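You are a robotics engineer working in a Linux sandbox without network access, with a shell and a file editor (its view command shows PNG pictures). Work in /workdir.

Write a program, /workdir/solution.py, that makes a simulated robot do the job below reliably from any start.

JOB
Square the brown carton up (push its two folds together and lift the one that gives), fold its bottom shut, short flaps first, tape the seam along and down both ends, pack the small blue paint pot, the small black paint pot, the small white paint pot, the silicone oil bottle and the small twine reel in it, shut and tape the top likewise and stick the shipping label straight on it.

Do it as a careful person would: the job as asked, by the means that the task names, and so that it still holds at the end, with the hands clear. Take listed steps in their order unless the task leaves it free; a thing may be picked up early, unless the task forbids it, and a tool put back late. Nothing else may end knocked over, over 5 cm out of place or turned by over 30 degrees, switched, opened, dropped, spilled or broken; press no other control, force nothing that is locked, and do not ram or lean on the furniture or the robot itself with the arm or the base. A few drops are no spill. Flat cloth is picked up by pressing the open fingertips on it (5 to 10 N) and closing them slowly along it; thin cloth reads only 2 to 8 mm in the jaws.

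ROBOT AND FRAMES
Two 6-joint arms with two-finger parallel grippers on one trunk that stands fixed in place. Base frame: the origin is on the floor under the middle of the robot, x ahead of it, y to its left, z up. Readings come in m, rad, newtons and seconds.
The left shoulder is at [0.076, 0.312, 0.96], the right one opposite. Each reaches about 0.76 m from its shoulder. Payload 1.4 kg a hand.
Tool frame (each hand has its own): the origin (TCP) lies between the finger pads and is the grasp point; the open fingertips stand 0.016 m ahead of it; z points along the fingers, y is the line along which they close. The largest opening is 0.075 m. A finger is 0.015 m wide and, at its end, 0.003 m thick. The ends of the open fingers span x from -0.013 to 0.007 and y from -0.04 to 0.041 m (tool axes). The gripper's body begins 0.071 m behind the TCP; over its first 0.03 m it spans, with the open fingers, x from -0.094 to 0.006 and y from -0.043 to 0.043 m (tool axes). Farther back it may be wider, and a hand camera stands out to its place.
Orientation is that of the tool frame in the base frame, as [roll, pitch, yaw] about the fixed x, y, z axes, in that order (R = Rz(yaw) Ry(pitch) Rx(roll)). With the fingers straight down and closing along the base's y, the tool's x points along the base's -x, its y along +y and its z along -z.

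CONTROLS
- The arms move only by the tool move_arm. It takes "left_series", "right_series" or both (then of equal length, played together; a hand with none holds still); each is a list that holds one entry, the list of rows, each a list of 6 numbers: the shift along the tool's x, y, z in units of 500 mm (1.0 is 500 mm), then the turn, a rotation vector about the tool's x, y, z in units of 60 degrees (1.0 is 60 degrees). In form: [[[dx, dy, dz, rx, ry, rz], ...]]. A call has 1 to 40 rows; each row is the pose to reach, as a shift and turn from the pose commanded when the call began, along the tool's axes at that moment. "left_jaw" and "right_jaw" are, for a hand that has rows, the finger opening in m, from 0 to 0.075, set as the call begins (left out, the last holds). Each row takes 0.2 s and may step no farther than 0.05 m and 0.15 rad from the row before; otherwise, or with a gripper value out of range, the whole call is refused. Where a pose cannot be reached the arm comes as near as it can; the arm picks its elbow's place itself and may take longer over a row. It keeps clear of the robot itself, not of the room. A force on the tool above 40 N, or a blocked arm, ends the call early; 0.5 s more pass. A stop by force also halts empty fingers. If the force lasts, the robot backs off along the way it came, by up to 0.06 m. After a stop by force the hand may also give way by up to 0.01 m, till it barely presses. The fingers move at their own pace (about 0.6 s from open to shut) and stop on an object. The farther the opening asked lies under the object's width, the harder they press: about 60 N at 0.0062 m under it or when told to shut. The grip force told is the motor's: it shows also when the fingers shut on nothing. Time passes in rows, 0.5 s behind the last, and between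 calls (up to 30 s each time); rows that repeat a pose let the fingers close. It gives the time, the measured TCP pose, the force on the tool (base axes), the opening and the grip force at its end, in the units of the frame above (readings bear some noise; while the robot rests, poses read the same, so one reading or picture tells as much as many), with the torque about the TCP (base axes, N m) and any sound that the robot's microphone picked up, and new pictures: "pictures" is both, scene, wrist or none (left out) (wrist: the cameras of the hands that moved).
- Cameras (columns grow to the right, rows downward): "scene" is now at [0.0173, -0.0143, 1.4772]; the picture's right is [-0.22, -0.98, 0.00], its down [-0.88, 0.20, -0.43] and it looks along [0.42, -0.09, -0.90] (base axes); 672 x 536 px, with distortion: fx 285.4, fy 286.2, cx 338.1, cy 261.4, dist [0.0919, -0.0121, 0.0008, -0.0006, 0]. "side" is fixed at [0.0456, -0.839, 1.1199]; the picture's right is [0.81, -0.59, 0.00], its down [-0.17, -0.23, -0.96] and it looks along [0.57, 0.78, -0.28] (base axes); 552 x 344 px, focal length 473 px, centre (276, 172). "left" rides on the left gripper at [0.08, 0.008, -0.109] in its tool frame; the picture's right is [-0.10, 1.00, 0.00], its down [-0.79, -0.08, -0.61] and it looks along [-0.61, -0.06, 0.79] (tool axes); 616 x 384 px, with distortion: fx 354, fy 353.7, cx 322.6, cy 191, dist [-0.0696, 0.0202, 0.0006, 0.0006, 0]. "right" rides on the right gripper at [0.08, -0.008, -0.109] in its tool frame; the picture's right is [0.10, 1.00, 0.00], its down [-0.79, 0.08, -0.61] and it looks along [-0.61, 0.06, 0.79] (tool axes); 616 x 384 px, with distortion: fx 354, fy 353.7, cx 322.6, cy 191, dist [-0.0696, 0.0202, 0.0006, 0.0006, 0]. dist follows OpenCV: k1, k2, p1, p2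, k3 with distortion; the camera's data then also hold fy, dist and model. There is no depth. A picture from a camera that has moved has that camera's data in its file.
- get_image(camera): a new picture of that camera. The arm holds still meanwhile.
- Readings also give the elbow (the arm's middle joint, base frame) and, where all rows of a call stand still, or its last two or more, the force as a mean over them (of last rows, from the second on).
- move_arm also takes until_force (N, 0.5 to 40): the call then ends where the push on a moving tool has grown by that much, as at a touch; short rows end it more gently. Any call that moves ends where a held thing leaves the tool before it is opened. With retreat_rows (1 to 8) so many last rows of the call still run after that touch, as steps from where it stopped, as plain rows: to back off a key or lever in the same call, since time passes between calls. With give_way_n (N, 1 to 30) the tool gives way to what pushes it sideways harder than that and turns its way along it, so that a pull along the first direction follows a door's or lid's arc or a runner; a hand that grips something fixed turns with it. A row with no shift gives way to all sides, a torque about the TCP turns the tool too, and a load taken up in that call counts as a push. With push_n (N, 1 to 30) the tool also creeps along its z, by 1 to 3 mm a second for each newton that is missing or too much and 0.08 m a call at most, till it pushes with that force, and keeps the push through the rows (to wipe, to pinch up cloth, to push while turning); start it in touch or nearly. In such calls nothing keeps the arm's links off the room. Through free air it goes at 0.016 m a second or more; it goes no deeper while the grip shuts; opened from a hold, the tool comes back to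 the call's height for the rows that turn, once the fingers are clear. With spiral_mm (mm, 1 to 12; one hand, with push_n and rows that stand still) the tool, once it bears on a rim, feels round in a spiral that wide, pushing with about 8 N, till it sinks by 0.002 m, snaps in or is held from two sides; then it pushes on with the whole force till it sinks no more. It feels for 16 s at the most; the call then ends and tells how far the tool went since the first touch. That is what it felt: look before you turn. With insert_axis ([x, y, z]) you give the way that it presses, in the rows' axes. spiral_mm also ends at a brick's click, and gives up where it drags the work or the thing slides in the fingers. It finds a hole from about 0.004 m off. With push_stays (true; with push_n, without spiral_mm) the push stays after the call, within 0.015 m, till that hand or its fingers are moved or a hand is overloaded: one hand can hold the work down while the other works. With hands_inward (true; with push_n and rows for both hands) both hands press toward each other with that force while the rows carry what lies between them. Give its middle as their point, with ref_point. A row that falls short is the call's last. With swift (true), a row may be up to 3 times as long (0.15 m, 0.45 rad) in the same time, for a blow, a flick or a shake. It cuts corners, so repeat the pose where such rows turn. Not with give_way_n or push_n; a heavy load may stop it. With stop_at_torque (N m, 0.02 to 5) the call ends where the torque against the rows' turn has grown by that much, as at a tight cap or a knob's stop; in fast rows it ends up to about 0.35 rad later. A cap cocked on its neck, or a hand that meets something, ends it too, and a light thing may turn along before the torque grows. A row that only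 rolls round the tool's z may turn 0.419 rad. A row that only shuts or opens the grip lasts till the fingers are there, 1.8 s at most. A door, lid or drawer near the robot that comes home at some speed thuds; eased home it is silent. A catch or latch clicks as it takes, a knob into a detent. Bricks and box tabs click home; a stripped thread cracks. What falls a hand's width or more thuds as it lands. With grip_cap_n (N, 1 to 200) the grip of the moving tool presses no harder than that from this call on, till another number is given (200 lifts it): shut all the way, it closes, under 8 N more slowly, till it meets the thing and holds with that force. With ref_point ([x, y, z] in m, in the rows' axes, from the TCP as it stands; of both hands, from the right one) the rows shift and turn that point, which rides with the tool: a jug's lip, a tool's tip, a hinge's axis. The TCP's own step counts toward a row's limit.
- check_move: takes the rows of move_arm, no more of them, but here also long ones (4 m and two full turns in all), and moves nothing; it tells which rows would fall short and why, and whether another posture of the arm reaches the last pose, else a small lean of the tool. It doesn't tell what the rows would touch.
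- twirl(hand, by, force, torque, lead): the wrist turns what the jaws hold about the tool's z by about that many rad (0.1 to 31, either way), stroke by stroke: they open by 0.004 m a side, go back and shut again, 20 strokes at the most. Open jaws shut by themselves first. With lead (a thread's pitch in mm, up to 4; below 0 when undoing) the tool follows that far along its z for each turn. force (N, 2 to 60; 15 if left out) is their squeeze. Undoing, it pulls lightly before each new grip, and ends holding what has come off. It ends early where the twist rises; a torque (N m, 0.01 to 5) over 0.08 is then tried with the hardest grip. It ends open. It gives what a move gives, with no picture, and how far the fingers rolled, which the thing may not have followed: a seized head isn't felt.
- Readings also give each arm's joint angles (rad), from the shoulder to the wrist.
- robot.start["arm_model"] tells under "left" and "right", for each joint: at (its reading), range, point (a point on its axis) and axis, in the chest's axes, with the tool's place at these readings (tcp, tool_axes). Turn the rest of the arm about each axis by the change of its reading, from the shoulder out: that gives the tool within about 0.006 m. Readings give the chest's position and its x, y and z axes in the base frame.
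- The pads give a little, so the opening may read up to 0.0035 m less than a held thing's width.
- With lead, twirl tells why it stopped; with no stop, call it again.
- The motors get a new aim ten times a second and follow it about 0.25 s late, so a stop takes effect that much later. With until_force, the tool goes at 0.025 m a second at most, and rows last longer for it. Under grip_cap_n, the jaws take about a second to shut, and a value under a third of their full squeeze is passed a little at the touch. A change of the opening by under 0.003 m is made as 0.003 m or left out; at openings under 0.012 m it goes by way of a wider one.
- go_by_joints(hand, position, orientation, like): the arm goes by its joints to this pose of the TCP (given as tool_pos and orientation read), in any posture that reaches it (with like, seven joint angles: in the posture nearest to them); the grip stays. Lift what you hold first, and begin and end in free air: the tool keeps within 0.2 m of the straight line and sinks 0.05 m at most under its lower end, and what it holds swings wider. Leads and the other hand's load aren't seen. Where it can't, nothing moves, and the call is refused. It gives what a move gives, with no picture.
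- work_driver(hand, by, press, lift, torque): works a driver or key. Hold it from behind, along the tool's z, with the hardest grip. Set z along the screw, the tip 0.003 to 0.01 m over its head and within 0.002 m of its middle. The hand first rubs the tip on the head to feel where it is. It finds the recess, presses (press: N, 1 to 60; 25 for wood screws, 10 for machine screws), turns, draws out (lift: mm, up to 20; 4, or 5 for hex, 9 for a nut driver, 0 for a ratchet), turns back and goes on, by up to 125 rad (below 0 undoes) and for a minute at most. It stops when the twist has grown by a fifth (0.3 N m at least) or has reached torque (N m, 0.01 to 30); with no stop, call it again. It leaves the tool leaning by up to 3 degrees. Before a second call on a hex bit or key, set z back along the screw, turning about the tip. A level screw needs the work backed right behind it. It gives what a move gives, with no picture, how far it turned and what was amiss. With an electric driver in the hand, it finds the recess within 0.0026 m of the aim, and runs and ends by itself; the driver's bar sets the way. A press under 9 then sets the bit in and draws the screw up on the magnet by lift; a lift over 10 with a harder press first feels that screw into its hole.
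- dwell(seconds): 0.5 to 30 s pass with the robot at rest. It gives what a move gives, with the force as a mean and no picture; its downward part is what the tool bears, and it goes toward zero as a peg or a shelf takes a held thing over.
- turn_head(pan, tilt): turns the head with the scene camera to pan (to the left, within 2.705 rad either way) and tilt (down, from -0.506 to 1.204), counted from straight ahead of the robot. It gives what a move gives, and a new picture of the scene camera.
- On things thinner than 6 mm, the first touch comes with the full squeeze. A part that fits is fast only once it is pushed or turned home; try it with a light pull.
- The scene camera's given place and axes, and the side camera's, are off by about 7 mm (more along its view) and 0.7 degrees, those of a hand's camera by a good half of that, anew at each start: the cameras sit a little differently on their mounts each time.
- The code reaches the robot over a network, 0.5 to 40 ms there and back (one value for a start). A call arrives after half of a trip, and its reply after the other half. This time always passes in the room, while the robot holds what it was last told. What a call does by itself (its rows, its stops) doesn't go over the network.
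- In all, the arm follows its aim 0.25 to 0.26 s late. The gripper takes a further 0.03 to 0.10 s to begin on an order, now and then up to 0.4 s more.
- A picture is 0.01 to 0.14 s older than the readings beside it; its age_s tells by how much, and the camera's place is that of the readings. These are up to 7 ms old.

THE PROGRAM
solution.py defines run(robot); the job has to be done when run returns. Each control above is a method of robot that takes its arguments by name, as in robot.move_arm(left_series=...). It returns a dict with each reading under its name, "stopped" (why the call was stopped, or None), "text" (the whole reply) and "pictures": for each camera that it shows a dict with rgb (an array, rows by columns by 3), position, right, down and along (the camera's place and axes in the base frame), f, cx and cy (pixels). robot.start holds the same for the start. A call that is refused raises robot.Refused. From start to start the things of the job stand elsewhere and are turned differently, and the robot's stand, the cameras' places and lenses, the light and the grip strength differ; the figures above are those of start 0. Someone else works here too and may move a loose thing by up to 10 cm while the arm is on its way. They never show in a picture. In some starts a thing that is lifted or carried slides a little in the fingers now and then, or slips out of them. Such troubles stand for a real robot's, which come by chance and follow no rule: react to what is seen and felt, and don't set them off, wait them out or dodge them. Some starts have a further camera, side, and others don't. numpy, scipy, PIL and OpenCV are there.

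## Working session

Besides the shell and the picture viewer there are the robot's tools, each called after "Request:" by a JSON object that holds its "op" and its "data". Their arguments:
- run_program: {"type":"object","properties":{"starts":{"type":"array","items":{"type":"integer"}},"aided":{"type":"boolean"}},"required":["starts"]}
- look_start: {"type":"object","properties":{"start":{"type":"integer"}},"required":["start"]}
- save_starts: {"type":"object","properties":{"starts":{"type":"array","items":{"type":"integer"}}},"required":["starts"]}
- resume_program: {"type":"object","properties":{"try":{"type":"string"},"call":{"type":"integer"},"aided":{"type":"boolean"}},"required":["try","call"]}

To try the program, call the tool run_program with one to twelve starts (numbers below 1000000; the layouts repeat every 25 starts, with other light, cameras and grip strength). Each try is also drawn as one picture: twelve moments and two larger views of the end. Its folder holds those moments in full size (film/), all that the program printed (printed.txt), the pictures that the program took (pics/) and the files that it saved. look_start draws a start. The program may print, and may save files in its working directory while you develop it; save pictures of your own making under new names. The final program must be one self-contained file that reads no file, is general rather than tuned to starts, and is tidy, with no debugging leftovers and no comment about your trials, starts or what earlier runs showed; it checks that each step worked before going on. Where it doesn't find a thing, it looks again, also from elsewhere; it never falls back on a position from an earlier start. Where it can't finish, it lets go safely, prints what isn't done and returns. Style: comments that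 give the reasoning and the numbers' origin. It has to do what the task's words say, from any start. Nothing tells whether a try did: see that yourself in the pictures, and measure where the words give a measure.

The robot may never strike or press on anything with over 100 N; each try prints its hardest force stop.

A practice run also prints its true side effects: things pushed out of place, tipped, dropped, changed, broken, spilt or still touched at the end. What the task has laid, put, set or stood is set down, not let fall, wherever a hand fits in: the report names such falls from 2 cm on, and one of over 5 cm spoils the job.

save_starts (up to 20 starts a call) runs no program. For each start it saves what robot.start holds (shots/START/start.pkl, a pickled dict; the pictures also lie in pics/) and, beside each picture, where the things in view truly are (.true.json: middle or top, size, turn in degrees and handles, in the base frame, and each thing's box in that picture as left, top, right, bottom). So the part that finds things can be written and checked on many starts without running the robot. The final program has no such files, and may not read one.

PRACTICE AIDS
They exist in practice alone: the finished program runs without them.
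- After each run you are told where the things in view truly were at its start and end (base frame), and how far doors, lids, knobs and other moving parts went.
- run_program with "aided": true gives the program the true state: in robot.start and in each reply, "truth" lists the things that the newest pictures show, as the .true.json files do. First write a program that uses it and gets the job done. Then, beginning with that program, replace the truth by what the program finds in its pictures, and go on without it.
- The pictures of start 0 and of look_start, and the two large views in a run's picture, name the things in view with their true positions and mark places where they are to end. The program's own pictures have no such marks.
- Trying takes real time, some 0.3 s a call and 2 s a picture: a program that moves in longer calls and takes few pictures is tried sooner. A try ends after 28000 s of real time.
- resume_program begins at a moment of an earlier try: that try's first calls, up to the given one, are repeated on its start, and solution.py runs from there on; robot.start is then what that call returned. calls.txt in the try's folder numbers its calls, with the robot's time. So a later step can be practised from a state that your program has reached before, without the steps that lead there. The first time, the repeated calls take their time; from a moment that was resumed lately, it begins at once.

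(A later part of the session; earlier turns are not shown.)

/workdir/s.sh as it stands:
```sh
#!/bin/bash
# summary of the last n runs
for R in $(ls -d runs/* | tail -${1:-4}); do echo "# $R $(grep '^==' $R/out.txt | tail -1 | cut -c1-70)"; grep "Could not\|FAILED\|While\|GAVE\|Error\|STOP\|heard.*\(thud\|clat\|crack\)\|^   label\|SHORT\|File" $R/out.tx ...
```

Request:
{"op": "run_program", "data": {"starts": [27,28,34,35,42,44,45,26,53,59,70,61], "aided": true}}

```text
start 27: the program ran to its end; ended at 1773 s after 1081 calls; force stops 0; side effects: none; picture: runs/120_start27/film.png
truly, at the start (base frame, m): brown carton middle [0.496, -0.286, 0.742], turned -90.0 degrees; small blue paint pot middle [0.5, 0.083, 0.776], turned -101.0 degrees; brown carton inside top [0.452, -0.286, 0.821], turned -90.0 degrees; small black paint pot middle [0.496, 0.005, 0.776], turned -93.0 degrees; small white paint pot middle [0.492, -0.073, 0.776], turned -85.0 degrees; silicone oil bottle middle [0.418, 0.054, 0.783], turned -93.0 degrees; small twine reel middle [0.414, -0.036, 0.772], turned 87.0 degrees; shipping label middle [0.636, -0.068, 0.815], turned -88.0 degrees; brown carton left bottom flap middle [0.41, -0.258, 0.748], turned to 0.0 degrees (shut 90.0, open 0.0); brown carton front bottom flap middle [0.406, -0.286, 0.742], turned to 0.0 degrees (shut 90.0, open 0.0); brown carton left wall middle [0.496, -0.259, 0.748], turned to 2.0 degrees (shut 90.0, open 0.0); brown carton back bottom flap middle [0.405, -0.441, 0.751], turned to 0.0 degrees (shut 90.0, open 0.0); brown carton right bottom flap middle [0.409, -0.468, 0.744], turned to -0.0 degrees (shut 90.0, open 0.0); brown carton left top flap middle [0.582, -0.259, 0.748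], turned to 0.0 degrees (shut 90.0, open 0.0); brown carton back wall middle [0.495, -0.441, 0.751], turned to 178.0 degrees (shut 90.0, open 0.0); brown carton front top flap middle [0.586, -0.287, 0.742], turned to 0.0 degrees (shut 90.0, open 0.0)
truly, at the end (base frame, m): brown carton middle [0.522, -0.278, 0.792], turned -90.0 degrees; small blue paint pot middle [0.41, -0.203, 0.777], turned 25.0 degrees; brown carton inside top [0.442, -0.278, 0.748], turned -90.0 degrees; small black paint pot middle [0.491, -0.202, 0.777], turned 31.0 degrees; small white paint pot middle [0.403, -0.277, 0.773], turned 56.0 degrees; silicone oil bottle middle [0.459, -0.234, 0.784], turned 45.0 degrees; small twine reel middle [0.485, -0.273, 0.769], turned -63.0 degrees; shipping label middle [0.637, -0.068, 0.815], turned -88.0 degrees; red tape gun middle [0.366, -0.742, 0.769], turned 2.0 degrees
truly, parts that move: brown carton left bottom flap turns from 90 (shut) to 0 (open) degrees: 0 at the start, 0 to 169.9 on the way, 89.7 at the end; brown carton front bottom flap turns from 90 (shut) to 0 (open) degrees: 0 at the start, -4.8 to 90.5 on the way, 90 at the end; brown carton left wall turns from 90 (shut) to 0 (open) degrees: 2 at the start, 2 to 93.7 on the way, 87.6 at the end; brown carton back bottom flap turns from 90 (shut) to 0 (open) degrees: 0 at the start, -28.6 to 90.5 on the way, 90 at the end; brown carton right bottom flap turns from 90 (shut) to 0 (open) degrees: -0 at the start, -0 to 169.5 on the way, 91.4 at the end; brown carton left top flap turns from 90 (shut) to 0 (open) degrees: 0 at the start, 0 to 102.7 on the way, 89.9 at the end; brown carton back wall turns from 90 (shut) to 0 (open) degrees: 178 at the start, 45 to 178 on the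 way, 92.4 at the end; brown carton front top flap turns from 90 (shut) to 0 (open) degrees: 0 at the start, -4.9 to 90.3 on the way, 90.2 at the end

start 28: the program ran to its end; ended at 1621 s after 1009 calls; force stops 0; side effects: none; picture: runs/120_start28/film.png
truly, at the start (base frame, m): brown carton middle [0.37, -0.211, 0.742], turned -87.0 degrees; small blue paint pot middle [0.431, 0.11, 0.776], turned -114.0 degrees; brown carton inside top [0.326, -0.213, 0.821], turned -87.0 degrees; small black paint pot middle [0.41, 0.035, 0.776], turned -106.0 degrees; small white paint pot middle [0.389, -0.04, 0.776], turned -98.0 degrees; silicone oil bottle middle [0.345, 0.1, 0.783], turned -106.0 degrees; small twine reel middle [0.321, 0.013, 0.772], turned 74.0 degrees; shipping label middle [0.535, -0.023, 0.815], turned -99.0 degrees; brown carton left wall middle [0.369, -0.183, 0.748], turned to 2.0 degrees (shut 90.0, open 0.0); brown carton left bottom flap middle [0.283, -0.188, 0.748], turned to 0.0 degrees (shut 90.0, open 0.0); brown carton front bottom flap middle [0.28, -0.216, 0.742], turned to 0.0 degrees (shut 90.0, open 0.0); brown carton left top flap middle [0.455, -0.179, 0.748], turned to 0.0 degrees (shut 90.0, open 0.0); brown carton front top flap middle [0.46, -0.206, 0.742], turned to 0.0 degrees (shut 90.0, open 0.0); brown carton back wall middle [0.379, -0.365, 0.751], turned to 178.0 degrees (shut 90.0, open 0.0); brown carton back bottom flap middle [0.289, -0.37, 0.751], turned to 0.0 degrees (shut 90.0, open 0.0); brown carton right wall middle [0.38, -0.393, 0.744], turned to 2.0 degrees (shut 90.0, open 0.0)
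truly, at the end (base frame, m): small blue paint pot middle [0.415, -0.155, 0.777], turned -1.0 degrees; brown carton inside top [0.464, -0.23, 0.748], turned -88.0 degrees; small black paint pot middle [0.497, -0.151, 0.777], turned 59.0 degrees; small white paint pot middle [0.419, -0.234, 0.773], turned 131.0 degrees; silicone oil bottle middle [0.475, -0.191, 0.784], turned 32.0 degrees; small twine reel middle [0.505, -0.226, 0.769], turned -76.0 degrees; shipping label middle [0.446, -0.242, 0.845], turned -178.0 degrees
truly, parts that move: brown carton left wall turns from 90 (shut) to 0 (open) degrees: 2 at the start, 2 to 135 on the way, 87.5 at the end; brown carton left bottom flap turns from 90 (shut) to 0 (open) degrees: 0 at the start, 0 to 170.2 on the way, 89.7 at the end; brown carton front bottom flap turns from 90 (shut) to 0 (open) degrees: 0 at the start, -9.2 to 90.5 on the way, 90 at the end; brown carton left top flap turns from 90 (shut) to 0 (open) degrees: 0 at the start, 0 to 102.2 on the way, 90 at the end; brown carton front top flap turns from 90 (shut) to 0 (open) degrees: 0 at the start, -5.5 to 90.5 on the way, 90.2 at the end; brown carton back wall turns from 90 (shut) to 0 (open) degrees: 178 at the start, 45 to 178 on the way, 92.5 at the end; brown carton back bottom flap turns from 90 (shut) to 0 (open) degrees: 0 at the start, -34 to 90.5 on the way, 90 at the end; brown carton right wall turns from 90 (shut) to 0 (open) degrees: 2 at the start, 2 to 135 on the way, 87.5 at the end

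start 34: the program ran to its end; ended at 1920 s after 1182 calls; force stops 1, the hardest at 40 N; side effects: none; picture: runs/120_start34/film.png
truly, at the start (base frame, m): brown carton middle [0.49, -0.247, 0.742], turned -97.0 degrees; small blue paint pot middle [0.492, 0.118, 0.776], turned -97.0 degrees; brown carton inside top [0.446, -0.242, 0.821], turned -97.0 degrees; small black paint pot middle [0.493, 0.04, 0.776], turned -89.0 degrees; small white paint pot middle [0.495, -0.038, 0.776], turned -81.0 degrees; silicone oil bottle middle [0.412, 0.083, 0.783], turned -89.0 degrees; small twine reel middle [0.414, -0.007, 0.772], turned 91.0 degrees; shipping label middle [0.604, -0.026, 0.815], turned -94.0 degrees; brown carton left bottom flap middle [0.409, -0.209, 0.748], turned to 0.0 degrees (shut 90.0, open 0.0); brown carton front bottom flap middle [0.401, -0.236, 0.742], turned to 0.0 degrees (shut 90.0, open 0.0); brown carton back bottom flap middle [0.381, -0.389, 0.751], turned to 0.0 degrees (shut 90.0, open 0.0); brown carton left wall middle [0.494, -0.22, 0.748], turned to 2.0 degrees (shut 90.0, open 0.0); brown carton right bottom flap middle [0.381, -0.417, 0.744], turned to -0.0 degrees (shut 90.0, open 0.0); brown carton back wall middle [0.47, -0.401, 0.751], turned to 178.0 degrees (shut 90.0, open 0.0); brown carton right wall middle [0.467, -0.429, 0.744], turned to 2.0 degrees (shut 90.0, open 0.0); brown carton left top flap middle [0.579, -0.231, 0.748], turned to 0.0 degrees (shut 90.0, open 0.0)
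truly, at the end (base frame, m): brown carton middle [0.541, -0.225, 0.792], turned -90.0 degrees; small blue paint pot middle [0.417, -0.15, 0.777], turned 29.0 degrees; brown carton inside top [0.462, -0.225, 0.748], turned -90.0 degrees; small black paint pot middle [0.514, -0.149, 0.777], turned 32.0 degrees; small white paint pot middle [0.415, -0.226, 0.773], turned 79.0 degrees; silicone oil bottle middle [0.474, -0.181, 0.784], turned 12.0 degrees; small twine reel middle [0.504, -0.22, 0.769], turned -102.0 degrees; shipping label middle [0.44, -0.227, 0.845], turned -179.0 degrees
truly, parts that move: brown carton left bottom flap turns from 90 (shut) to 0 (open) degrees: 0 at the start, 0 to 172 on the way, 89.7 at the end; brown carton front bottom flap turns from 90 (shut) to 0 (open) degrees: 0 at the start, -7.9 to 90.4 on the way, 90 at the end; brown carton back bottom flap turns from 90 (shut) to 0 (open) degrees: 0 at the start, -28.9 to 90.5 on the way, 90 at the end; brown carton left wall turns from 90 (shut) to 0 (open) degrees: 2 at the start, 2 to 97 on the way, 87.5 at the end; brown carton right bottom flap turns from 90 (shut) to 0 (open) degrees: -0 at the start, -0 to 172 on the way, 93.4 at the end; brown carton back wall turns from 90 (shut) to 0 (open) degrees: 178 at the start, 45 to 178 on the way, 92.5 at the end; brown carton right wall turns from 90 (shut) to 0 (open) degrees: 2 at the start, 2 to 135 on the way, 87.5 at the end; brown carton left top flap turns from 90 (shut) to 0 (open) degrees: 0 at the start, -2.6 to 100.3 on the way, 90 at the end

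start 35: the program ran to its end; ended at 945 s after 608 calls; force stops 0; side effects: none; picture: runs/120_start35/film.png
truly, at the start (base frame, m): brown carton middle [0.441, -0.098, 0.742], turned -95.0 degrees; small blue paint pot middle [0.412, 0.273, 0.776], turned -98.0 degrees; brown carton inside top [0.397, -0.095, 0.821], turned -95.0 degrees; small black paint pot middle [0.412, 0.195, 0.776], turned -90.0 degrees; small white paint pot middle [0.412, 0.117, 0.776], turned -82.0 degrees; silicone oil bottle middle [0.332, 0.24, 0.783], turned -90.0 degrees; small twine reel middle [0.332, 0.15, 0.772], turned 90.0 degrees; shipping label middle [0.539, 0.19, 0.815], turned -90.0 degrees; brown carton left bottom flap middle [0.358, -0.064, 0.748], turned to 0.0 degrees (shut 90.0, open 0.0); brown carton front bottom flap middle [0.351, -0.091, 0.742], turned to 0.0 degrees (shut 90.0, open 0.0); brown carton left wall middle [0.444, -0.071, 0.748], turned to 2.0 degrees (shut 90.0, open 0.0); order board middle [0.37, 0.195, 0.743], turned -90.0 degrees; brown carton back bottom flap middle [0.339, -0.245, 0.751], turned to 0.0 degrees (shut 90.0, open 0.0); brown carton right bottom flap middle [0.34, -0.273, 0.744], turned to -0.0 degrees (shut 90.0, open 0.0); brown carton back wall middle [0.429, -0.253, 0.751], turned to 178.0 degrees (shut 90.0, open 0.0); brown carton left top flap middle [0.529, -0.078, 0.748], turned to 0.0 degrees (shut 90.0, open 0.0)
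truly, at the end (base frame, m): brown carton middle [0.547, -0.153, 0.742], turned 32.0 degrees; small blue paint pot middle [0.412, 0.273, 0.776], turned -98.0 degrees; brown carton inside top [0.57, -0.191, 0.821], turned 32.0 degrees; small black paint pot middle [0.412, 0.195, 0.776], turned -90.0 degrees; small white paint pot middle [0.412, 0.117, 0.776], turned -82.0 degrees; silicone oil bottle middle [0.332, 0.24, 0.783], turned -90.0 degrees; small twine reel middle [0.332, 0.15, 0.772], turned 90.0 degrees; shipping label middle [0.539, 0.19, 0.815], turned -90.0 degrees; red tape gun middle [0.309, -0.743, 0.769], turned 17.0 degrees
truly, parts that move: brown carton left bottom flap turns from 90 (shut) to 0 (open) degrees: 0 at the start, 0 to 171.8 on the way, 96.2 at the end; brown carton front bottom flap turns from 90 (shut) to 0 (open) degrees: 0 at the start, -8.5 to 90.5 on the way, 90.4 at the end; brown carton left wall turns from 90 (shut) to 0 (open) degrees: 2 at the start, 2 to 135 on the way, 87.7 at the end; brown carton back bottom flap turns from 90 (shut) to 0 (open) degrees: 0 at the start, -24.9 to 90.5 on the way, 90.3 at the end; brown carton right bottom flap turns from 90 (shut) to 0 (open) degrees: -0 at the start, -0 to 169 on the way, 93 at the end; brown carton back wall turns from 90 (shut) to 0 (open) degrees: 178 at the start, 45 to 178 on the way, 92.3 at the end; brown carton left top flap turns from 90 (shut) to 0 (open) degrees: 0 at the start, -1.5 to 0.1 on the way, -1.4 at the end; brown carton right wall turns from 90 (shut) to 0 (open) degrees: 2 at the start, 2 to 135 on the way, 87.7 at the end

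start 42: the program ran to its end; ended at 357 s after 187 calls; force stops 0; side effects: pk carton left bottom is still touched; picture: runs/120_start42/film.png
truly, at the start (base frame, m): small blue paint pot middle [0.447, -0.011, 0.776], turned 87.0 degrees; brown carton inside top [0.479, -0.235, 0.821], turned -87.0 degrees; small black paint pot middle [0.44, 0.066, 0.776], turned 95.0 degrees; small white paint pot middle [0.433, 0.144, 0.776], turned 103.0 degrees; silicone oil bottle middle [0.524, 0.029, 0.783], turned 95.0 degrees; small twine reel middle [0.516, 0.118, 0.772], turned -85.0 degrees; shipping label middle [0.666, 0.014, 0.815], turned -94.0 degrees; brown carton left bottom flap middle [0.436, -0.209, 0.748], turned to 0.0 degrees (shut 90.0, open 0.0); brown carton front bottom flap middle [0.434, -0.237, 0.742], turned to 0.0 degrees (shut 90.0, open 0.0); brown carton left wall middle [0.522, -0.205, 0.748], turned to 2.0 degrees (shut 90.0, open 0.0); brown carton back bottom flap middle [0.442, -0.392, 0.751], turned to 0.0 degrees (shut 90.0, open 0.0); brown carton right bottom flap middle [0.448, -0.419, 0.744], turned to -0.0 degrees (shut 90.0, open 0.0); brown carton back wall middle [0.532, -0.387, 0.751], turned to 178.0 degrees (shut 90.0, open 0.0); brown carton left top flap middle [0.609, -0.2, 0.748], turned to 0.0 degrees (shut 90.0, open 0.0); order board middle [0.482, 0.07, 0.743], turned 95.0 degrees; brown carton front top flap middle [0.614, -0.228, 0.742], turned to 0.0 degrees (shut 90.0, open 0.0)
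truly, at the end (base frame, m): brown carton middle [0.288, -0.301, 0.826], turned -30.0 degrees; small blue paint pot middle [0.447, -0.011, 0.776], turned 87.0 degrees; brown carton inside top [0.294, -0.23, 0.882], turned -30.0 degrees; small black paint pot middle [0.44, 0.066, 0.776], turned 95.0 degrees; small white paint pot middle [0.433, 0.144, 0.776], turned 103.0 degrees; silicone oil bottle middle [0.524, 0.029, 0.783], turned 95.0 degrees; small twine reel middle [0.516, 0.118, 0.772], turned -85.0 degrees; shipping label middle [0.666, 0.014, 0.815], turned -94.0 degrees; brown carton front bottom flap middle [0.241, -0.301, 0.903], turned to 1.0 degrees (shut 90.0, open 0.0)
truly, parts that move: brown carton left bottom flap turns from 90 (shut) to 0 (open) degrees: 0 at the start, 0 to 0 on the way, 0 at the end; brown carton front bottom flap turns from 90 (shut) to 0 (open) degrees: 0 at the start, 0 to 1.1 on the way, 1 at the end; brown carton left wall turns from 90 (shut) to 0 (open) degrees: 2 at the start, 2 to 94.3 on the way, 60.3 at the end; brown carton back bottom flap turns from 90 (shut) to 0 (open) degrees: 0 at the start, -30.4 to 1.6 on the way, -8.9 at the end; brown carton right bottom flap turns from 90 (shut) to 0 (open) degrees: -0 at the start, -0 to 6.4 on the way, 0.6 at the end; brown carton back wall turns from 90 (shut) to 0 (open) degrees: 178 at the start, 45 to 178 on the way, 108.4 at the end; brown carton left top flap turns from 90 (shut) to 0 (open) degrees: 0 at the start, 0 to 0 on the way, 0 at the end; brown carton front top flap turns from 90 (shut) to 0 (open) degrees: 0 at the start, 0 to 1.2 on the way, 1 at the end

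start 44: the program ran to its end; ended at 930 s after 614 calls; force stops 0; side effects: none; picture: runs/120_start44/film.png
truly, at the start (base frame, m): brown carton middle [0.449, -0.279, 0.742], turned -85.0 degrees; small blue paint pot middle [0.306, -0.103, 0.776], turned 74.0 degrees; brown carton inside top [0.405, -0.283, 0.821], turned -85.0 degrees; small black paint pot middle [0.317, -0.025, 0.776], turned 82.0 degrees; small white paint pot middle [0.328, 0.052, 0.776], turned 90.0 degrees; silicone oil bottle middle [0.39, -0.081, 0.783], turned 82.0 degrees; small twine reel middle [0.403, 0.008, 0.772], turned -98.0 degrees; shipping label middle [0.551, -0.015, 0.815], turned -75.0 degrees; brown carton front bottom flap middle [0.36, -0.288, 0.742], turned to 0.0 degrees (shut 90.0, open 0.0); brown carton left bottom flap middle [0.361, -0.26, 0.748], turned to 0.0 degrees (shut 90.0, open 0.0); brown carton back bottom flap middle [0.374, -0.442, 0.751], turned to 0.0 degrees (shut 90.0, open 0.0); brown carton right bottom flap middle [0.381, -0.469, 0.744], turned to -0.0 degrees (shut 90.0, open 0.0); brown carton left wall middle [0.447, -0.252, 0.748], turned to 2.0 degrees (shut 90.0, open 0.0); brown carton back wall middle [0.464, -0.433, 0.751], turned to 178.0 degrees (shut 90.0, open 0.0); brown carton right wall middle [0.467, -0.461, 0.744], turned to 2.0 degrees (shut 90.0, open 0.0); brown carton left top flap middle [0.533, -0.243, 0.748], turned to 0.0 degrees (shut 90.0, open 0.0)
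truly, at the end (base frame, m): brown carton middle [0.354, -0.301, 0.792], turned 95.0 degrees; small blue paint pot middle [0.304, -0.082, 0.776], turned 82.0 degrees; brown carton inside top [0.433, -0.294, 0.748], turned 95.0 degrees; small black paint pot middle [0.31, -0.006, 0.776], turned 88.0 degrees; small white paint pot middle [0.312, 0.072, 0.776], turned 96.0 degrees; silicone oil bottle middle [0.367, -0.017, 0.762], turned -2.0 degrees; small twine reel middle [0.394, 0.041, 0.772], turned -90.0 degrees; shipping label middle [0.551, -0.015, 0.815], turned -75.0 degrees; red tape gun middle [0.32, -0.719, 0.769], turned 6.0 degrees
truly, parts that move: brown carton front bottom flap turns from 90 (shut) to 0 (open) degrees: 0 at the start, -10.1 to 90.4 on the way, 90.1 at the end; brown carton left bottom flap turns from 90 (shut) to 0 (open) degrees: 0 at the start, 0 to 169.8 on the way, 90 at the end; brown carton back bottom flap turns from 90 (shut) to 0 (open) degrees: 0 at the start, -31.8 to 90.5 on the way, 90.3 at the end; brown carton right bottom flap turns from 90 (shut) to 0 (open) degrees: -0 at the start, -0 to 168.3 on the way, 93.3 at the end; brown carton left wall turns from 90 (shut) to 0 (open) degrees: 2 at the start, 2 to 95.4 on the way, 87.7 at the end; brown carton back wall turns from 90 (shut) to 0 (open) degrees: 178 at the start, 45 to 178 on the way, 92.3 at the end; brown carton right wall turns from 90 (shut) to 0 (open) degrees: 2 at the start, 2 to 135 on the way, 87.7 at the end; brown carton left top flap turns from 90 (shut) to 0 (open) degrees: 0 at the start, -0.4 to 1.3 on the way, -0.3 at the end

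start 45: the program ran to its end; ended at 1807 s after 1137 calls; force stops 2, the hardest at 40 N; side effects: none; picture: runs/120_start45/film.png
truly, at the start (base frame, m): small blue paint pot middle [0.383, 0.133, 0.776], turned -89.0 degrees; brown carton inside top [0.433, -0.204, 0.821], turned -118.0 degrees; small black paint pot middle [0.396, 0.056, 0.776], turned -81.0 degrees; small white paint pot middle [0.408, -0.021, 0.776], turned -73.0 degrees; silicone oil bottle middle [0.31, 0.088, 0.783], turned -81.0 degrees; small twine reel middle [0.324, -0.001, 0.772], turned 99.0 degrees; shipping label middle [0.516, 0.001, 0.815], turned -87.0 degrees; brown carton back bottom flap middle [0.321, -0.32, 0.751], turned to 0.0 degrees (shut 90.0, open 0.0); order board middle [0.354, 0.049, 0.743], turned -81.0 degrees; brown carton right bottom flap middle [0.311, -0.346, 0.744], turned to -0.0 degrees (shut 90.0, open 0.0); brown carton front bottom flap middle [0.393, -0.183, 0.742], turned to 0.0 degrees (shut 90.0, open 0.0); brown carton left bottom flap middle [0.409, -0.16, 0.748], turned to 0.0 degrees (shut 90.0, open 0.0); brown carton back wall middle [0.4, -0.362, 0.751], turned to 178.0 degrees (shut 90.0, open 0.0); brown carton right wall middle [0.387, -0.386, 0.744], turned to 2.0 degrees (shut 90.0, open 0.0); brown carton left wall middle [0.485, -0.2, 0.748], turned to 2.0 degrees (shut 90.0, open 0.0); brown carton back top flap middle [0.48, -0.404, 0.751], turned to 0.0 degrees (shut 90.0, open 0.0)
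truly, at the end (base frame, m): brown carton middle [0.364, -0.235, 0.792], turned 88.0 degrees; small blue paint pot middle [0.476, -0.31, 0.777], turned -148.0 degrees; brown carton inside top [0.443, -0.238, 0.748], turned 88.0 degrees; small black paint pot middle [0.391, -0.312, 0.777], turned -138.0 degrees; small white paint pot middle [0.476, -0.238, 0.773], turned -120.0 degrees; silicone oil bottle middle [0.427, -0.275, 0.784], turned -126.0 degrees; small twine reel middle [0.401, -0.236, 0.769], turned 113.0 degrees; shipping label middle [0.516, 0.001, 0.815], turned -87.0 degrees
truly, parts that move: brown carton back bottom flap turns from 90 (shut) to 0 (open) degrees: 0 at the start, -30.6 to 90.5 on the way, 90 at the end; brown carton right bottom flap turns from 90 (shut) to 0 (open) degrees: -0 at the start, -0 to 172 on the way, 94.5 at the end; brown carton front bottom flap turns from 90 (shut) to 0 (open) degrees: 0 at the start, -4.8 to 90.4 on the way, 90 at the end; brown carton left bottom flap turns from 90 (shut) to 0 (open) degrees: 0 at the start, 0 to 168.7 on the way, 89.7 at the end; brown carton back wall turns from 90 (shut) to 0 (open) degrees: 178 at the start, 45 to 178 on the way, 92.2 at the end; brown carton right wall turns from 90 (shut) to 0 (open) degrees: 2 at the start, 2 to 135 on the way, 87.8 at the end; brown carton left wall turns from 90 (shut) to 0 (open) degrees: 2 at the start, 2 to 93 on the way, 87.8 at the end; brown carton back top flap turns from 90 (shut) to 0 (open) degrees: 0 at the start, -11.8 to 90.3 on the way, 53.3 at the end

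start 26: the program ran to its end; ended at 1845 s after 1149 calls; force stops 0; side effects: none; picture: runs/120_start26/film.png
truly, at the start (base frame, m): brown carton middle [0.472, -0.127, 0.742], turned -75.0 degrees; small blue paint pot middle [0.417, 0.078, 0.776], turned 94.0 degrees; brown carton inside top [0.429, -0.139, 0.821], turned -75.0 degrees; small black paint pot middle [0.401, 0.154, 0.776], turned 102.0 degrees; small white paint pot middle [0.385, 0.231, 0.776], turned 110.0 degrees; silicone oil bottle middle [0.488, 0.127, 0.783], turned 102.0 degrees; small twine reel middle [0.47, 0.215, 0.772], turned -78.0 degrees; shipping label middle [0.646, 0.106, 0.815], turned -100.0 degrees; brown carton left bottom flap middle [0.382, -0.123, 0.748], turned to 0.0 degrees (shut 90.0, open 0.0); brown carton front bottom flap middle [0.385, -0.151, 0.742], turned to 0.0 degrees (shut 90.0, open 0.0); brown carton left wall middle [0.465, -0.101, 0.748], turned to 2.0 degrees (shut 90.0, open 0.0); brown carton back bottom flap middle [0.425, -0.3, 0.751], turned to 0.0 degrees (shut 90.0, open 0.0); brown carton left top flap middle [0.549, -0.078, 0.748], turned to 0.0 degrees (shut 90.0, open 0.0); brown carton front top flap middle [0.559, -0.104, 0.742], turned to 0.0 degrees (shut 90.0, open 0.0); brown carton right bottom flap middle [0.436, -0.326, 0.744], turned to -0.0 degrees (shut 90.0, open 0.0); brown carton back wall middle [0.512, -0.277, 0.751], turned to 178.0 degrees (shut 90.0, open 0.0)
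truly, at the end (base frame, m): small blue paint pot middle [0.422, -0.143, 0.777], turned -128.0 degrees; brown carton inside top [0.473, -0.213, 0.748], turned -90.0 degrees; small black paint pot middle [0.503, -0.139, 0.777], turned -131.0 degrees; small white paint pot middle [0.435, -0.213, 0.773], turned -172.0 degrees; silicone oil bottle middle [0.482, -0.173, 0.784], turned -143.0 degrees; small twine reel middle [0.506, -0.214, 0.769], turned 12.0 degrees; shipping label middle [0.461, -0.225, 0.846], turned 180.0 degrees
truly, parts that move: brown carton left bottom flap turns from 90 (shut) to 0 (open) degrees: 0 at the start, 0 to 172 on the way, 89.7 at the end; brown carton front bottom flap turns from 90 (shut) to 0 (open) degrees: 0 at the start, -4.9 to 90.5 on the way, 90 at the end; brown carton left wall turns from 90 (shut) to 0 (open) degrees: 2 at the start, 2 to 96.7 on the way, 87.5 at the end; brown carton back bottom flap turns from 90 (shut) to 0 (open) degrees: 0 at the start, -31.3 to 90.5 on the way, 90 at the end; brown carton left top flap turns from 90 (shut) to 0 (open) degrees: 0 at the start, -0.1 to 102.3 on the way, 90 at the end; brown carton front top flap turns from 90 (shut) to 0 (open) degrees: 0 at the start, -4.8 to 90.6 on the way, 90.3 at the end; brown carton right bottom flap turns from 90 (shut) to 0 (open) degrees: -0 at the start, -0.8 to 170.3 on the way, 93.3 at the end; brown carton back wall turns from 90 (shut) to 0 (open) degrees: 178 at the start, 45 to 178 on the way, 92.5 at the end

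start 53: the program ran to its end; ended at 1643 s after 1006 calls; force stops 0; side effects: none; picture: runs/120_start53/film.png
truly, at the start (base frame, m): brown carton middle [0.37, -0.211, 0.742], turned -87.0 degrees; small blue paint pot middle [0.431, 0.11, 0.776], turned -114.0 degrees; brown carton inside top [0.326, -0.213, 0.821], turned -87.0 degrees; small black paint pot middle [0.41, 0.035, 0.776], turned -106.0 degrees; small white paint pot middle [0.389, -0.04, 0.776], turned -98.0 degrees; silicone oil bottle middle [0.345, 0.1, 0.783], turned -106.0 degrees; small twine reel middle [0.321, 0.013, 0.772], turned 74.0 degrees; shipping label middle [0.535, -0.023, 0.815], turned -99.0 degrees; brown carton left bottom flap middle [0.283, -0.188, 0.748], turned to 0.0 degrees (shut 90.0, open 0.0); brown carton front bottom flap middle [0.28, -0.216, 0.742], turned to 0.0 degrees (shut 90.0, open 0.0); brown carton left wall middle [0.369, -0.183, 0.748], turned to 2.0 degrees (shut 90.0, open 0.0); brown carton left top flap middle [0.455, -0.179, 0.748], turned to 0.0 degrees (shut 90.0, open 0.0); brown carton back bottom flap middle [0.289, -0.37, 0.751], turned to 0.0 degrees (shut 90.0, open 0.0); brown carton front top flap middle [0.46, -0.206, 0.742], turned to 0.0 degrees (shut 90.0, open 0.0); brown carton back wall middle [0.379, -0.365, 0.751], turned to 178.0 degrees (shut 90.0, open 0.0); brown carton right bottom flap middle [0.294, -0.398, 0.744], turned to -0.0 degrees (shut 90.0, open 0.0)
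truly, at the end (base frame, m): small blue paint pot middle [0.423, -0.156, 0.777], turned -13.0 degrees; brown carton inside top [0.454, -0.226, 0.748], turned -92.0 degrees; small black paint pot middle [0.499, -0.154, 0.777], turned 33.0 degrees; small white paint pot middle [0.41, -0.224, 0.773], turned 112.0 degrees; silicone oil bottle middle [0.466, -0.19, 0.784], turned 25.0 degrees; small twine reel middle [0.492, -0.232, 0.769], turned -79.0 degrees; shipping label middle [0.425, -0.233, 0.845], turned 178.0 degrees
truly, parts that move: brown carton left bottom flap turns from 90 (shut) to 0 (open) degrees: 0 at the start, 0 to 168 on the way, 89.7 at the end; brown carton front bottom flap turns from 90 (shut) to 0 (open) degrees: 0 at the start, -8.9 to 90.4 on the way, 90 at the end; brown carton left wall turns from 90 (shut) to 0 (open) degrees: 2 at the start, 2 to 135 on the way, 87.5 at the end; brown carton left top flap turns from 90 (shut) to 0 (open) degrees: 0 at the start, 0 to 102.1 on the way, 89.9 at the end; brown carton back bottom flap turns from 90 (shut) to 0 (open) degrees: 0 at the start, -32.5 to 90.5 on the way, 90 at the end; brown carton front top flap turns from 90 (shut) to 0 (open) degrees: 0 at the start, -4.2 to 90.5 on the way, 90.1 at the end; brown carton back wall turns from 90 (shut) to 0 (open) degrees: 178 at the start, 45 to 178 on the way, 92.5 at the end; brown carton right bottom flap turns from 90 (shut) to 0 (open) degrees: -0 at the start, -0 to 168.2 on the way, 91.7 at the end

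start 59: the program ran to its end; ended at 1021 s after 648 calls; force stops 0; side effects: none; picture: runs/120_start59/film.png
truly, at the start (base frame, m): brown carton middle [0.49, -0.248, 0.742], turned -97.0 degrees; small blue paint pot middle [0.492, 0.117, 0.776], turned -97.0 degrees; brown carton inside top [0.446, -0.242, 0.821], turned -97.0 degrees; small black paint pot middle [0.493, 0.039, 0.776], turned -89.0 degrees; small white paint pot middle [0.495, -0.039, 0.776], turned -81.0 degrees; silicone oil bottle middle [0.412, 0.083, 0.783], turned -89.0 degrees; small twine reel middle [0.414, -0.007, 0.772], turned 91.0 degrees; shipping label middle [0.604, -0.026, 0.815], turned -94.0 degrees; brown carton left bottom flap middle [0.408, -0.209, 0.748], turned to 0.0 degrees (shut 90.0, open 0.0); brown carton front bottom flap middle [0.401, -0.236, 0.742], turned to 0.0 degrees (shut 90.0, open 0.0); brown carton back bottom flap middle [0.381, -0.389, 0.751], turned to 0.0 degrees (shut 90.0, open 0.0); brown carton left wall middle [0.494, -0.22, 0.748], turned to 2.0 degrees (shut 90.0, open 0.0); brown carton right bottom flap middle [0.381, -0.417, 0.744], turned to -0.0 degrees (shut 90.0, open 0.0); brown carton back wall middle [0.47, -0.401, 0.751], turned to 178.0 degrees (shut 90.0, open 0.0); brown carton right wall middle [0.467, -0.429, 0.744], turned to 2.0 degrees (shut 90.0, open 0.0); brown carton left top flap middle [0.579, -0.231, 0.748], turned to 0.0 degrees (shut 90.0, open 0.0)
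truly, at the end (base frame, m): brown carton middle [0.529, -0.24, 0.869], turned 87.0 degrees; small blue paint pot middle [0.492, 0.117, 0.776], turned -97.0 degrees; brown carton inside top [0.45, -0.236, 0.914], turned 87.0 degrees; small black paint pot middle [0.493, 0.039, 0.776], turned -89.0 degrees; small white paint pot middle [0.495, -0.039, 0.776], turned -81.0 degrees; silicone oil bottle middle [0.412, 0.083, 0.783], turned -89.0 degrees; small twine reel middle [0.414, -0.007, 0.772], turned 91.0 degrees; shipping label middle [0.604, -0.026, 0.815], turned -94.0 degrees
truly, parts that move: brown carton left bottom flap turns from 90 (shut) to 0 (open) degrees: 0 at the start, 0 to 169.8 on the way, 94.2 at the end; brown carton front bottom flap turns from 90 (shut) to 0 (open) degrees: 0 at the start, -4.6 to 90.5 on the way, 90.3 at the end; brown carton back bottom flap turns from 90 (shut) to 0 (open) degrees: 0 at the start, -30.6 to 90.4 on the way, 90.4 at the end; brown carton left wall turns from 90 (shut) to 0 (open) degrees: 2 at the start, 2 to 95.5 on the way, 87.8 at the end; brown carton right bottom flap turns from 90 (shut) to 0 (open) degrees: -0 at the start, -0 to 165.2 on the way, 93.1 at the end; brown carton back wall turns from 90 (shut) to 0 (open) degrees: 178 at the start, 45 to 178 on the way, 92.2 at the end; brown carton right wall turns from 90 (shut) to 0 (open) degrees: 2 at the start, 2 to 135 on the way, 87.8 at the end; brown carton left top flap turns from 90 (shut) to 0 (open) degrees: 0 at the start, -0.1 to 1.3 on the way, -0.1 at the end

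start 70: the program ran to its end; ended at 830 s after 544 calls; force stops 0; side effects: none; picture: runs/120_start70/film.png
truly, at the start (base frame, m): brown carton middle [0.473, -0.225, 0.742], turned -118.0 degrees; small blue paint pot middle [0.383, 0.133, 0.776], turned -89.0 degrees; brown carton inside top [0.433, -0.204, 0.821], turned -118.0 degrees; small black paint pot middle [0.396, 0.056, 0.776], turned -81.0 degrees; small white paint pot middle [0.408, -0.021, 0.776], turned -73.0 degrees; silicone oil bottle middle [0.31, 0.088, 0.783], turned -81.0 degrees; small twine reel middle [0.324, -0.001, 0.772], turned 99.0 degrees; shipping label middle [0.516, 0.001, 0.815], turned -87.0 degrees; order board middle [0.354, 0.049, 0.743], turned -81.0 degrees; brown carton left bottom flap middle [0.409, -0.16, 0.748], turned to 0.0 degrees (shut 90.0, open 0.0); brown carton front bottom flap middle [0.393, -0.183, 0.742], turned to 0.0 degrees (shut 90.0, open 0.0); brown carton back bottom flap middle [0.321, -0.32, 0.751], turned to 0.0 degrees (shut 90.0, open 0.0); brown carton right bottom flap middle [0.311, -0.346, 0.744], turned to -0.0 degrees (shut 90.0, open 0.0); brown carton left wall middle [0.485, -0.2, 0.748], turned to 2.0 degrees (shut 90.0, open 0.0); brown carton back wall middle [0.4, -0.362, 0.751], turned to 178.0 degrees (shut 90.0, open 0.0); brown carton right wall middle [0.387, -0.386, 0.744], turned to 2.0 degrees (shut 90.0, open 0.0)
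truly, at the end (base frame, m): brown carton middle [0.373, -0.23, 0.869], turned -91.0 degrees; small blue paint pot middle [0.383, 0.133, 0.776], turned -89.0 degrees; brown carton inside top [0.452, -0.231, 0.914], turned -91.0 degrees; small black paint pot middle [0.396, 0.056, 0.776], turned -81.0 degrees; small white paint pot middle [0.408, -0.021, 0.776], turned -73.0 degrees; silicone oil bottle middle [0.31, 0.088, 0.783], turned -81.0 degrees; small twine reel middle [0.324, -0.001, 0.772], turned 99.0 degrees; shipping label middle [0.516, 0.001, 0.815], turned -87.0 degrees; red tape gun middle [0.282, -0.715, 0.769], turned -1.0 degrees
truly, parts that move: brown carton left bottom flap turns from 90 (shut) to 0 (open) degrees: 0 at the start, 0 to 168.5 on the way, 96.6 at the end; brown carton front bottom flap turns from 90 (shut) to 0 (open) degrees: 0 at the start, -5.1 to 90.5 on the way, 90.5 at the end; brown carton back bottom flap turns from 90 (shut) to 0 (open) degrees: 0 at the start, -27.8 to 90.5 on the way, 90.5 at the end; brown carton right bottom flap turns from 90 (shut) to 0 (open) degrees: -0 at the start, -0 to 167.5 on the way, 95.2 at the end; brown carton left wall turns from 90 (shut) to 0 (open) degrees: 2 at the start, 2 to 94 on the way, 87.8 at the end; brown carton back wall turns from 90 (shut) to 0 (open) degrees: 178 at the start, 45 to 178 on the way, 92.2 at the end; brown carton right wall turns from 90 (shut) to 0 (open) degrees: 2 at the start, 2 to 135 on the way, 87.8 at the end; brown carton left top flap turns from 90 (shut) to 0 (open) degrees: 0 at the start, 0 to 0 on the way, 0 at the end

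start 61: the program ran to its end; ended at 1675 s after 1065 calls; force stops 0; side effects: none; picture: runs/120_start61/film.png
truly, at the start (base frame, m): brown carton middle [0.435, -0.218, 0.742], turned -90.0 degrees; small blue paint pot middle [0.353, 0.063, 0.776], turned -8.0 degrees; brown carton inside top [0.391, -0.218, 0.821], turned -90.0 degrees; small black paint pot middle [0.431, 0.063, 0.776], turned 0.0 degrees; small white paint pot middle [0.509, 0.063, 0.776], turned 8.0 degrees; silicone oil bottle middle [0.386, -0.017, 0.783], turned 0.0 degrees; small twine reel middle [0.476, -0.017, 0.772], turned -180.0 degrees; shipping label middle [0.606, 0.056, 0.815], turned -96.0 degrees; brown carton left bottom flap middle [0.349, -0.191, 0.748], turned to 0.0 degrees (shut 90.0, open 0.0); brown carton front bottom flap middle [0.345, -0.218, 0.742], turned to 0.0 degrees (shut 90.0, open 0.0); brown carton left wall middle [0.435, -0.19, 0.748], turned to 2.0 degrees (shut 90.0, open 0.0); brown carton back bottom flap middle [0.346, -0.373, 0.751], turned to 0.0 degrees (shut 90.0, open 0.0); order board middle [0.431, 0.021, 0.743], turned 0.0 degrees; brown carton left top flap middle [0.521, -0.19, 0.748], turned to 0.0 degrees (shut 90.0, open 0.0); brown carton right bottom flap middle [0.35, -0.401, 0.744], turned to -0.0 degrees (shut 90.0, open 0.0); brown carton back wall middle [0.436, -0.373, 0.751], turned to 178.0 degrees (shut 90.0, open 0.0)
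truly, at the end (base frame, m): brown carton middle [0.513, -0.225, 0.792], turned -94.0 degrees; small blue paint pot middle [0.392, -0.144, 0.777], turned 115.0 degrees; brown carton inside top [0.434, -0.22, 0.748], turned -94.0 degrees; small black paint pot middle [0.481, -0.156, 0.777], turned 134.0 degrees; small white paint pot middle [0.401, -0.217, 0.773], turned 125.0 degrees; silicone oil bottle middle [0.448, -0.184, 0.784], turned 160.0 degrees; small twine reel middle [0.465, -0.224, 0.769], turned -30.0 degrees; shipping label middle [0.413, -0.22, 0.845], turned 176.0 degrees
truly, parts that move: brown carton left bottom flap turns from 90 (shut) to 0 (open) degrees: 0 at the start, 0 to 170.6 on the way, 89.7 at the end; brown carton front bottom flap turns from 90 (shut) to 0 (open) degrees: 0 at the start, -5.3 to 90.5 on the way, 90 at the end; brown carton left wall turns from 90 (shut) to 0 (open) degrees: 2 at the start, 2 to 93.2 on the way, 87.6 at the end; brown carton back bottom flap turns from 90 (shut) to 0 (open) degrees: 0 at the start, -27.1 to 90.5 on the way, 90 at the end; brown carton left top flap turns from 90 (shut) to 0 (open) degrees: 0 at the start, 0 to 102 on the way, 90 at the end; brown carton right bottom flap turns from 90 (shut) to 0 (open) degrees: -0 at the start, -0 to 171.6 on the way, 92.9 at the end; brown carton back wall turns from 90 (shut) to 0 (open) degrees: 178 at the start, 45 to 178 on the way, 92.4 at the end; brown carton front top flap turns from 90 (shut) to 0 (open) degrees: 0 at the start, -4.5 to 90.5 on the way, 90.2 at the end
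```

```bash
cd /workdir && N=16 W=200 ./s.sh 12
```

```text
# runs/120_start26 == 1149 t1845 (1587s) DONE
(-1 -93 -115 -65) Could not tape the first half of the bottom seam: the roller has lost the carton.
FAILED 354 ['tape_half:2034', 'run:1555', 'move:1523']
   label [ -8. -10.] -0.1
# runs/120_start27 == 979 t1578 (1385s) stick the label on
Could not stick the label on: the label is still on its feeder.
FAILED 995 ['stick_label:2223', 'take_label:2204']
Could not stick the label on: the label is still on its feeder.
FAILED 1032 ['stick_label:2223', 'take_label:2204']
Could not stick the label on: the label is still on its feeder.
FAILED 1053 ['stick_label:2223', 'take_label:2204']
Could not stick the label on: the label is still on its feeder.
FAILED 1077 ['stick_label:2223', 'take_label:2204']
GAVE UP
# runs/120_start28 == 1009 t1621 (1432s) DONE
   label [-8. -5.] 0.3
# runs/120_start34 == 1182 t1920 (1638s) DONE
    STOP 94 ['left', 'right'] stopped in row 1 (left hand): the force on the tool passed its limit at 40 N (the readings
Could not square the carton up: a move ended early: stopped in row 1 (left hand): the force on the tool passed its limit at 40 N (the readings are from after the stop); the commanded pose is now the m
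FAILED 94 ['square_up:1707', 'push_folds:1673', 'lead:565', 'play:515']
Could not tape the first half of the bottom seam: a move ended early: stopped in row 10 (right hand): the held thing left the tool; the commanded pose is now the measured one.
FAILED 327 ['tape_half:2023', 'take_gun:1398', 'go:440', 'play:515']
Could not turn the carton over: the carton has not come upright.
FAILED 536 ['turn_over:2374']
Could not turn the carton over: the carton has not come upright.
FAILED 571 ['turn_over:2374']
Could not stick the label on: the label is still on its feeder.
FAILED 1115 ['stick_label:2223', 'take_label:2204']
   label [ 0. -3.] 1.7
# runs/120_start35 == 550 t871 (801s) turn the carton over
(1 -1 -132 -55) (1 -1 -135 -55r) (1 -1 -135 -55) (1 -3 -135 -47) (1 1 -135 -32r) (1 1 -134 -21r) (1 2 -134 -15) (1 3 -134 -13) (1 1 -72 7r) Could not tape the second half of the bottom seam: the rolle
FAILED 397 ['tape_half:2032', 'climb:1537', 'move:1523']
(-1 1 -117 12) (-1 2 -119 13) (-1 3 -121 14) (-1 3 -122 15) Could not tape the second half of the bottom seam: the roller has lost the carton.
FAILED 462 ['tape_half:2034', 'run:1555', 'move:1523']
Could not turn the carton over: the carton is not to be seen.
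FAILED 576 ['turn_over:2369', 'see_which_way_up:1325', 'find:1227']
    SHORT 579 left hand out of reach, approached as far as the arm can row 7 (row 7: joint 4 at its end (1 is at the shoulder); short by 0.009 m and 0.0 rad)
Could not turn the carton over: the carton is not to be seen.
FAILED 588 ['take_stock:2427', 'see_which_way_up:1325', 'find:1227']
Could not turn the carton over: the carton is not to be seen.
FAILED 597 ['take_stock:2427', 'see_which_way_up:1325', 'find:1227']
Could not turn the carton over: the carton is not to be seen.
FAILED 606 ['take_stock:2427', 'see_which_way_up:1325', 'find:1227']
GAVE UP
# runs/120_start42 == 107 t212 (187s) fold the bottom flaps
Could not fold the bottom flaps: the carton is not to be seen.
FAILED 158 ['fold_flaps:1949', 'place_carton:2535', 'place_carton:2303', 'locate_carton:1266', 'track:1238', 'find:1227']
Could not fold the bottom flaps: the carton is not to be seen.
FAILED 167 ['take_stock:2431', 'see_flaps:1306', 'locate_carton:1266', 'track:1238', 'find:1227']
Could not fold the bottom flaps: the carton is not to be seen.
FAILED 176 ['take_stock:2431', 'see_flaps:1306', 'locate_carton:1266', 'track:1238', 'find:1227']
Could not fold the bottom flaps: the carton is not to be seen.
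FAILED 185 ['take_stock:2431', 'see_flaps:1306', 'locate_carton:1266', 'track:1238', 'find:1227']
GAVE UP
# runs/120_start44 == 559 t868 (780s) pack the blue paint pot
    DEV 249 left 825mm 67deg [ 2.13  0.36 -0.23 -0.86 -0.14  1.62] 29 STOP
    DEV 251 left 823mm 67deg [ 2.12  0.36 -0.23 -0.86 -0.14  1.61] 30 STOP
    SHORT 537 right hand out of reach, approached as far as the arm can row 3 (row 3: the arm would meet the robot's body; short by 0.009 m and 0.0 rad)
Could not pack the blue paint pot: the oil bottle is not to be seen.
FAILED 567 ['<lambda>:2387', 'pack:2147', 'locate_item:1276', 'track:1238', 'find:1227']
Could not pack the blue paint pot: the oil bottle is not to be seen.
FAILED 582 ['<lambda>:2387', 'pack:2147', 'locate_item:1276', 'track:1238', 'find:1227']
Could not pack the blue paint pot: the oil bottle is not to be seen.
FAILED 597 ['<lambda>:2387', 'pack:2147', 'locate_item:1276', 'track:1238', 'find:1227']
Could not pack the blue paint pot: the oil bottle is not to be seen.
FAILED 612 ['<lambda>:2387', 'pack:2147', 'locate_item:1276', 'track:1238', 'find:1227']
GAVE UP
# runs/120_start45 == 977 t1550 (1321s) tape the first half of the top seam
    STOP 105 ['left', 'right'] stopped in row 4 (right hand): the force on the tool passed its limit at 40 N (the reading
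Could not square the carton up: a move ended early: stopped in row 4 (right hand): the force on the tool passed its limit at 40 N (the readings are from after the stop); the commanded pose is now the 
FAILED 105 ['square_up:1707', 'push_folds:1678', 'play:515']
    STOP 365 ['right'] stopped in row 2 (right hand): the arm was blocked (hand on something outside); the comman
    DEV 365 right 105mm 21deg [-0.01  0.05  0.05  0.26  0.02  0.  ] 2 STOP
Could not tape the first half of the bottom seam: a move ended early: stopped in row 2 (right hand): the arm was blocked (hand on something outside); the commanded pose is now the measured one.
FAILED 365 ['tape_half:2022', 'hold_flaps:1991', 'press_flaps:1971', 'lead:445', 'play:515']
Could not tape the first half of the bottom seam: the tape does not cover the seam.
FAILED 469 ['tape_half:2047', 'check_tape:2062']
    SHORT 471 right hand out of reach, approached as far as the arm can row 3 (row 3: joint 4 at its end (1 is at the shoulder); short by 0.013 m and 0.017 rad)
    STOP 1012 ['right'] stopped in row 31 (left hand): the force on the tool passed its limit at 40 N (the reading
Could not tape the first half of the top seam: a move ended early: stopped in row 31 (left hand): the force on the tool passed its limit at 40 N (the readings are from after the stop); the commanded p
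FAILED 1012 ['tape_half:2024', 'travel:461', 'play:515']
Could not tape the first half of the top seam: the tape gun is not to be seen.
FAILED 1053 ['tape_half:2023', 'take_gun:1391', 'approach:1242', 'locate:1385', 'track:1238', 'find:1227']
Could not tape the first half of the top seam: the tape gun is not to be seen.
# runs/120_start53 == 1006 t1643 (1444s) DONE
   label [-6.  5.] 0.3
# runs/120_start59 == 534 t855 (764s) tape the second half of the bottom seam
    STOP 325 ['right'] stopped in row 1 (right hand): the arm was blocked (hand on something outside); the comman
    DEV 325 right 108mm 23deg [-0.    0.03  0.03  0.32  0.02  0.06] 1 STOP
Could not tape the first half of the bottom seam: a move ended early: stopped in row 1 (right hand): the arm was blocked (hand on something outside); the commanded pose is now the measured one.
FAILED 325 ['tape_half:2022', 'hold_flaps:1991', 'press_flaps:1971', 'lead:445', 'play:515']
Could not tape the first half of the bottom seam: the tape does not cover the seam.
FAILED 430 ['tape_half:2047', 'check_tape:2062']
    SHORT 432 right hand out of reach, approached as far as the arm can row 4 (row 4: joint 4 at its end (1 is at the shoulder); short by 0.014 m and 0.017 rad)
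    heard 565 thud
Could not tape the second half of the bottom seam: a move ended early: stopped in row 3 (right hand): the held thing left the tool; the commanded pose is now the measured one.
FAILED 565 ['tape_half:2030', 'lead:445', 'play:515']
Could not tape the second half of the bottom seam: the tape gun is not to be seen.
FAILED 592 ['tape_half:2023', 'take_gun:1391', 'approach:1242', 'locate:1385', 'track:1238', 'find:1227']
Could not tape the second half of the bottom seam: the tape gun is not to be seen.
FAILED 618 ['tape_half:2023', 'take_gun:1391', 'approach:1242', 'locate:1385', 'track:1238', 'find:1227']
Could not tape the second half of the bottom seam: the tape gun is not to be seen.
FAILED 644 ['tape_half:2023', 'take_gun:1391', 'approach:1242', 'locate:1385', 'track:1238', 'find:1227']
# runs/120_start61 == 1065 t1675 (1474s) DONE
Could not tape the first half of the top seam: the tape does not cover the seam.
FAILED 816 ['tape_half:2047', 'check_tape:2062']
Could not stick the label on: the label is still on its feeder.
FAILED 998 ['stick_label:2223', 'take_label:2204']
   label [ 2. -1.] -0.1
# runs/120_start70 == 261 t383 (381s) tape the first half of the bottom seam
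    STOP 283 ['right'] stopped in row 1 (right hand): the arm was blocked (hand on something outside); the comman
    DEV 283 right 92mm 18deg [-0.01  0.02  0.06  0.23 -0.   -0.  ] 1 STOP
Could not tape the first half of the bottom seam: a move ended early: stopped in row 1 (right hand): the arm was blocked (hand on something outside); the commanded pose is now the measured one.
FAILED 283 ['tape_half:2022', 'hold_flaps:1991', 'press_flaps:1971', 'lead:445', 'play:515']
Could not tape the first half of the bottom seam: the tape does not cover the seam.
FAILED 390 ['tape_half:2047', 'check_tape:2062']
Could not tape the first half of the bottom seam: the tape does not cover the seam.
FAILED 466 ['tape_half:2047', 'check_tape:2062']
Could not tape the first half of the bottom seam: the tape does not cover the seam.
FAILED 542 ['tape_half:2047', 'check_tape:2062']
GAVE UP
```

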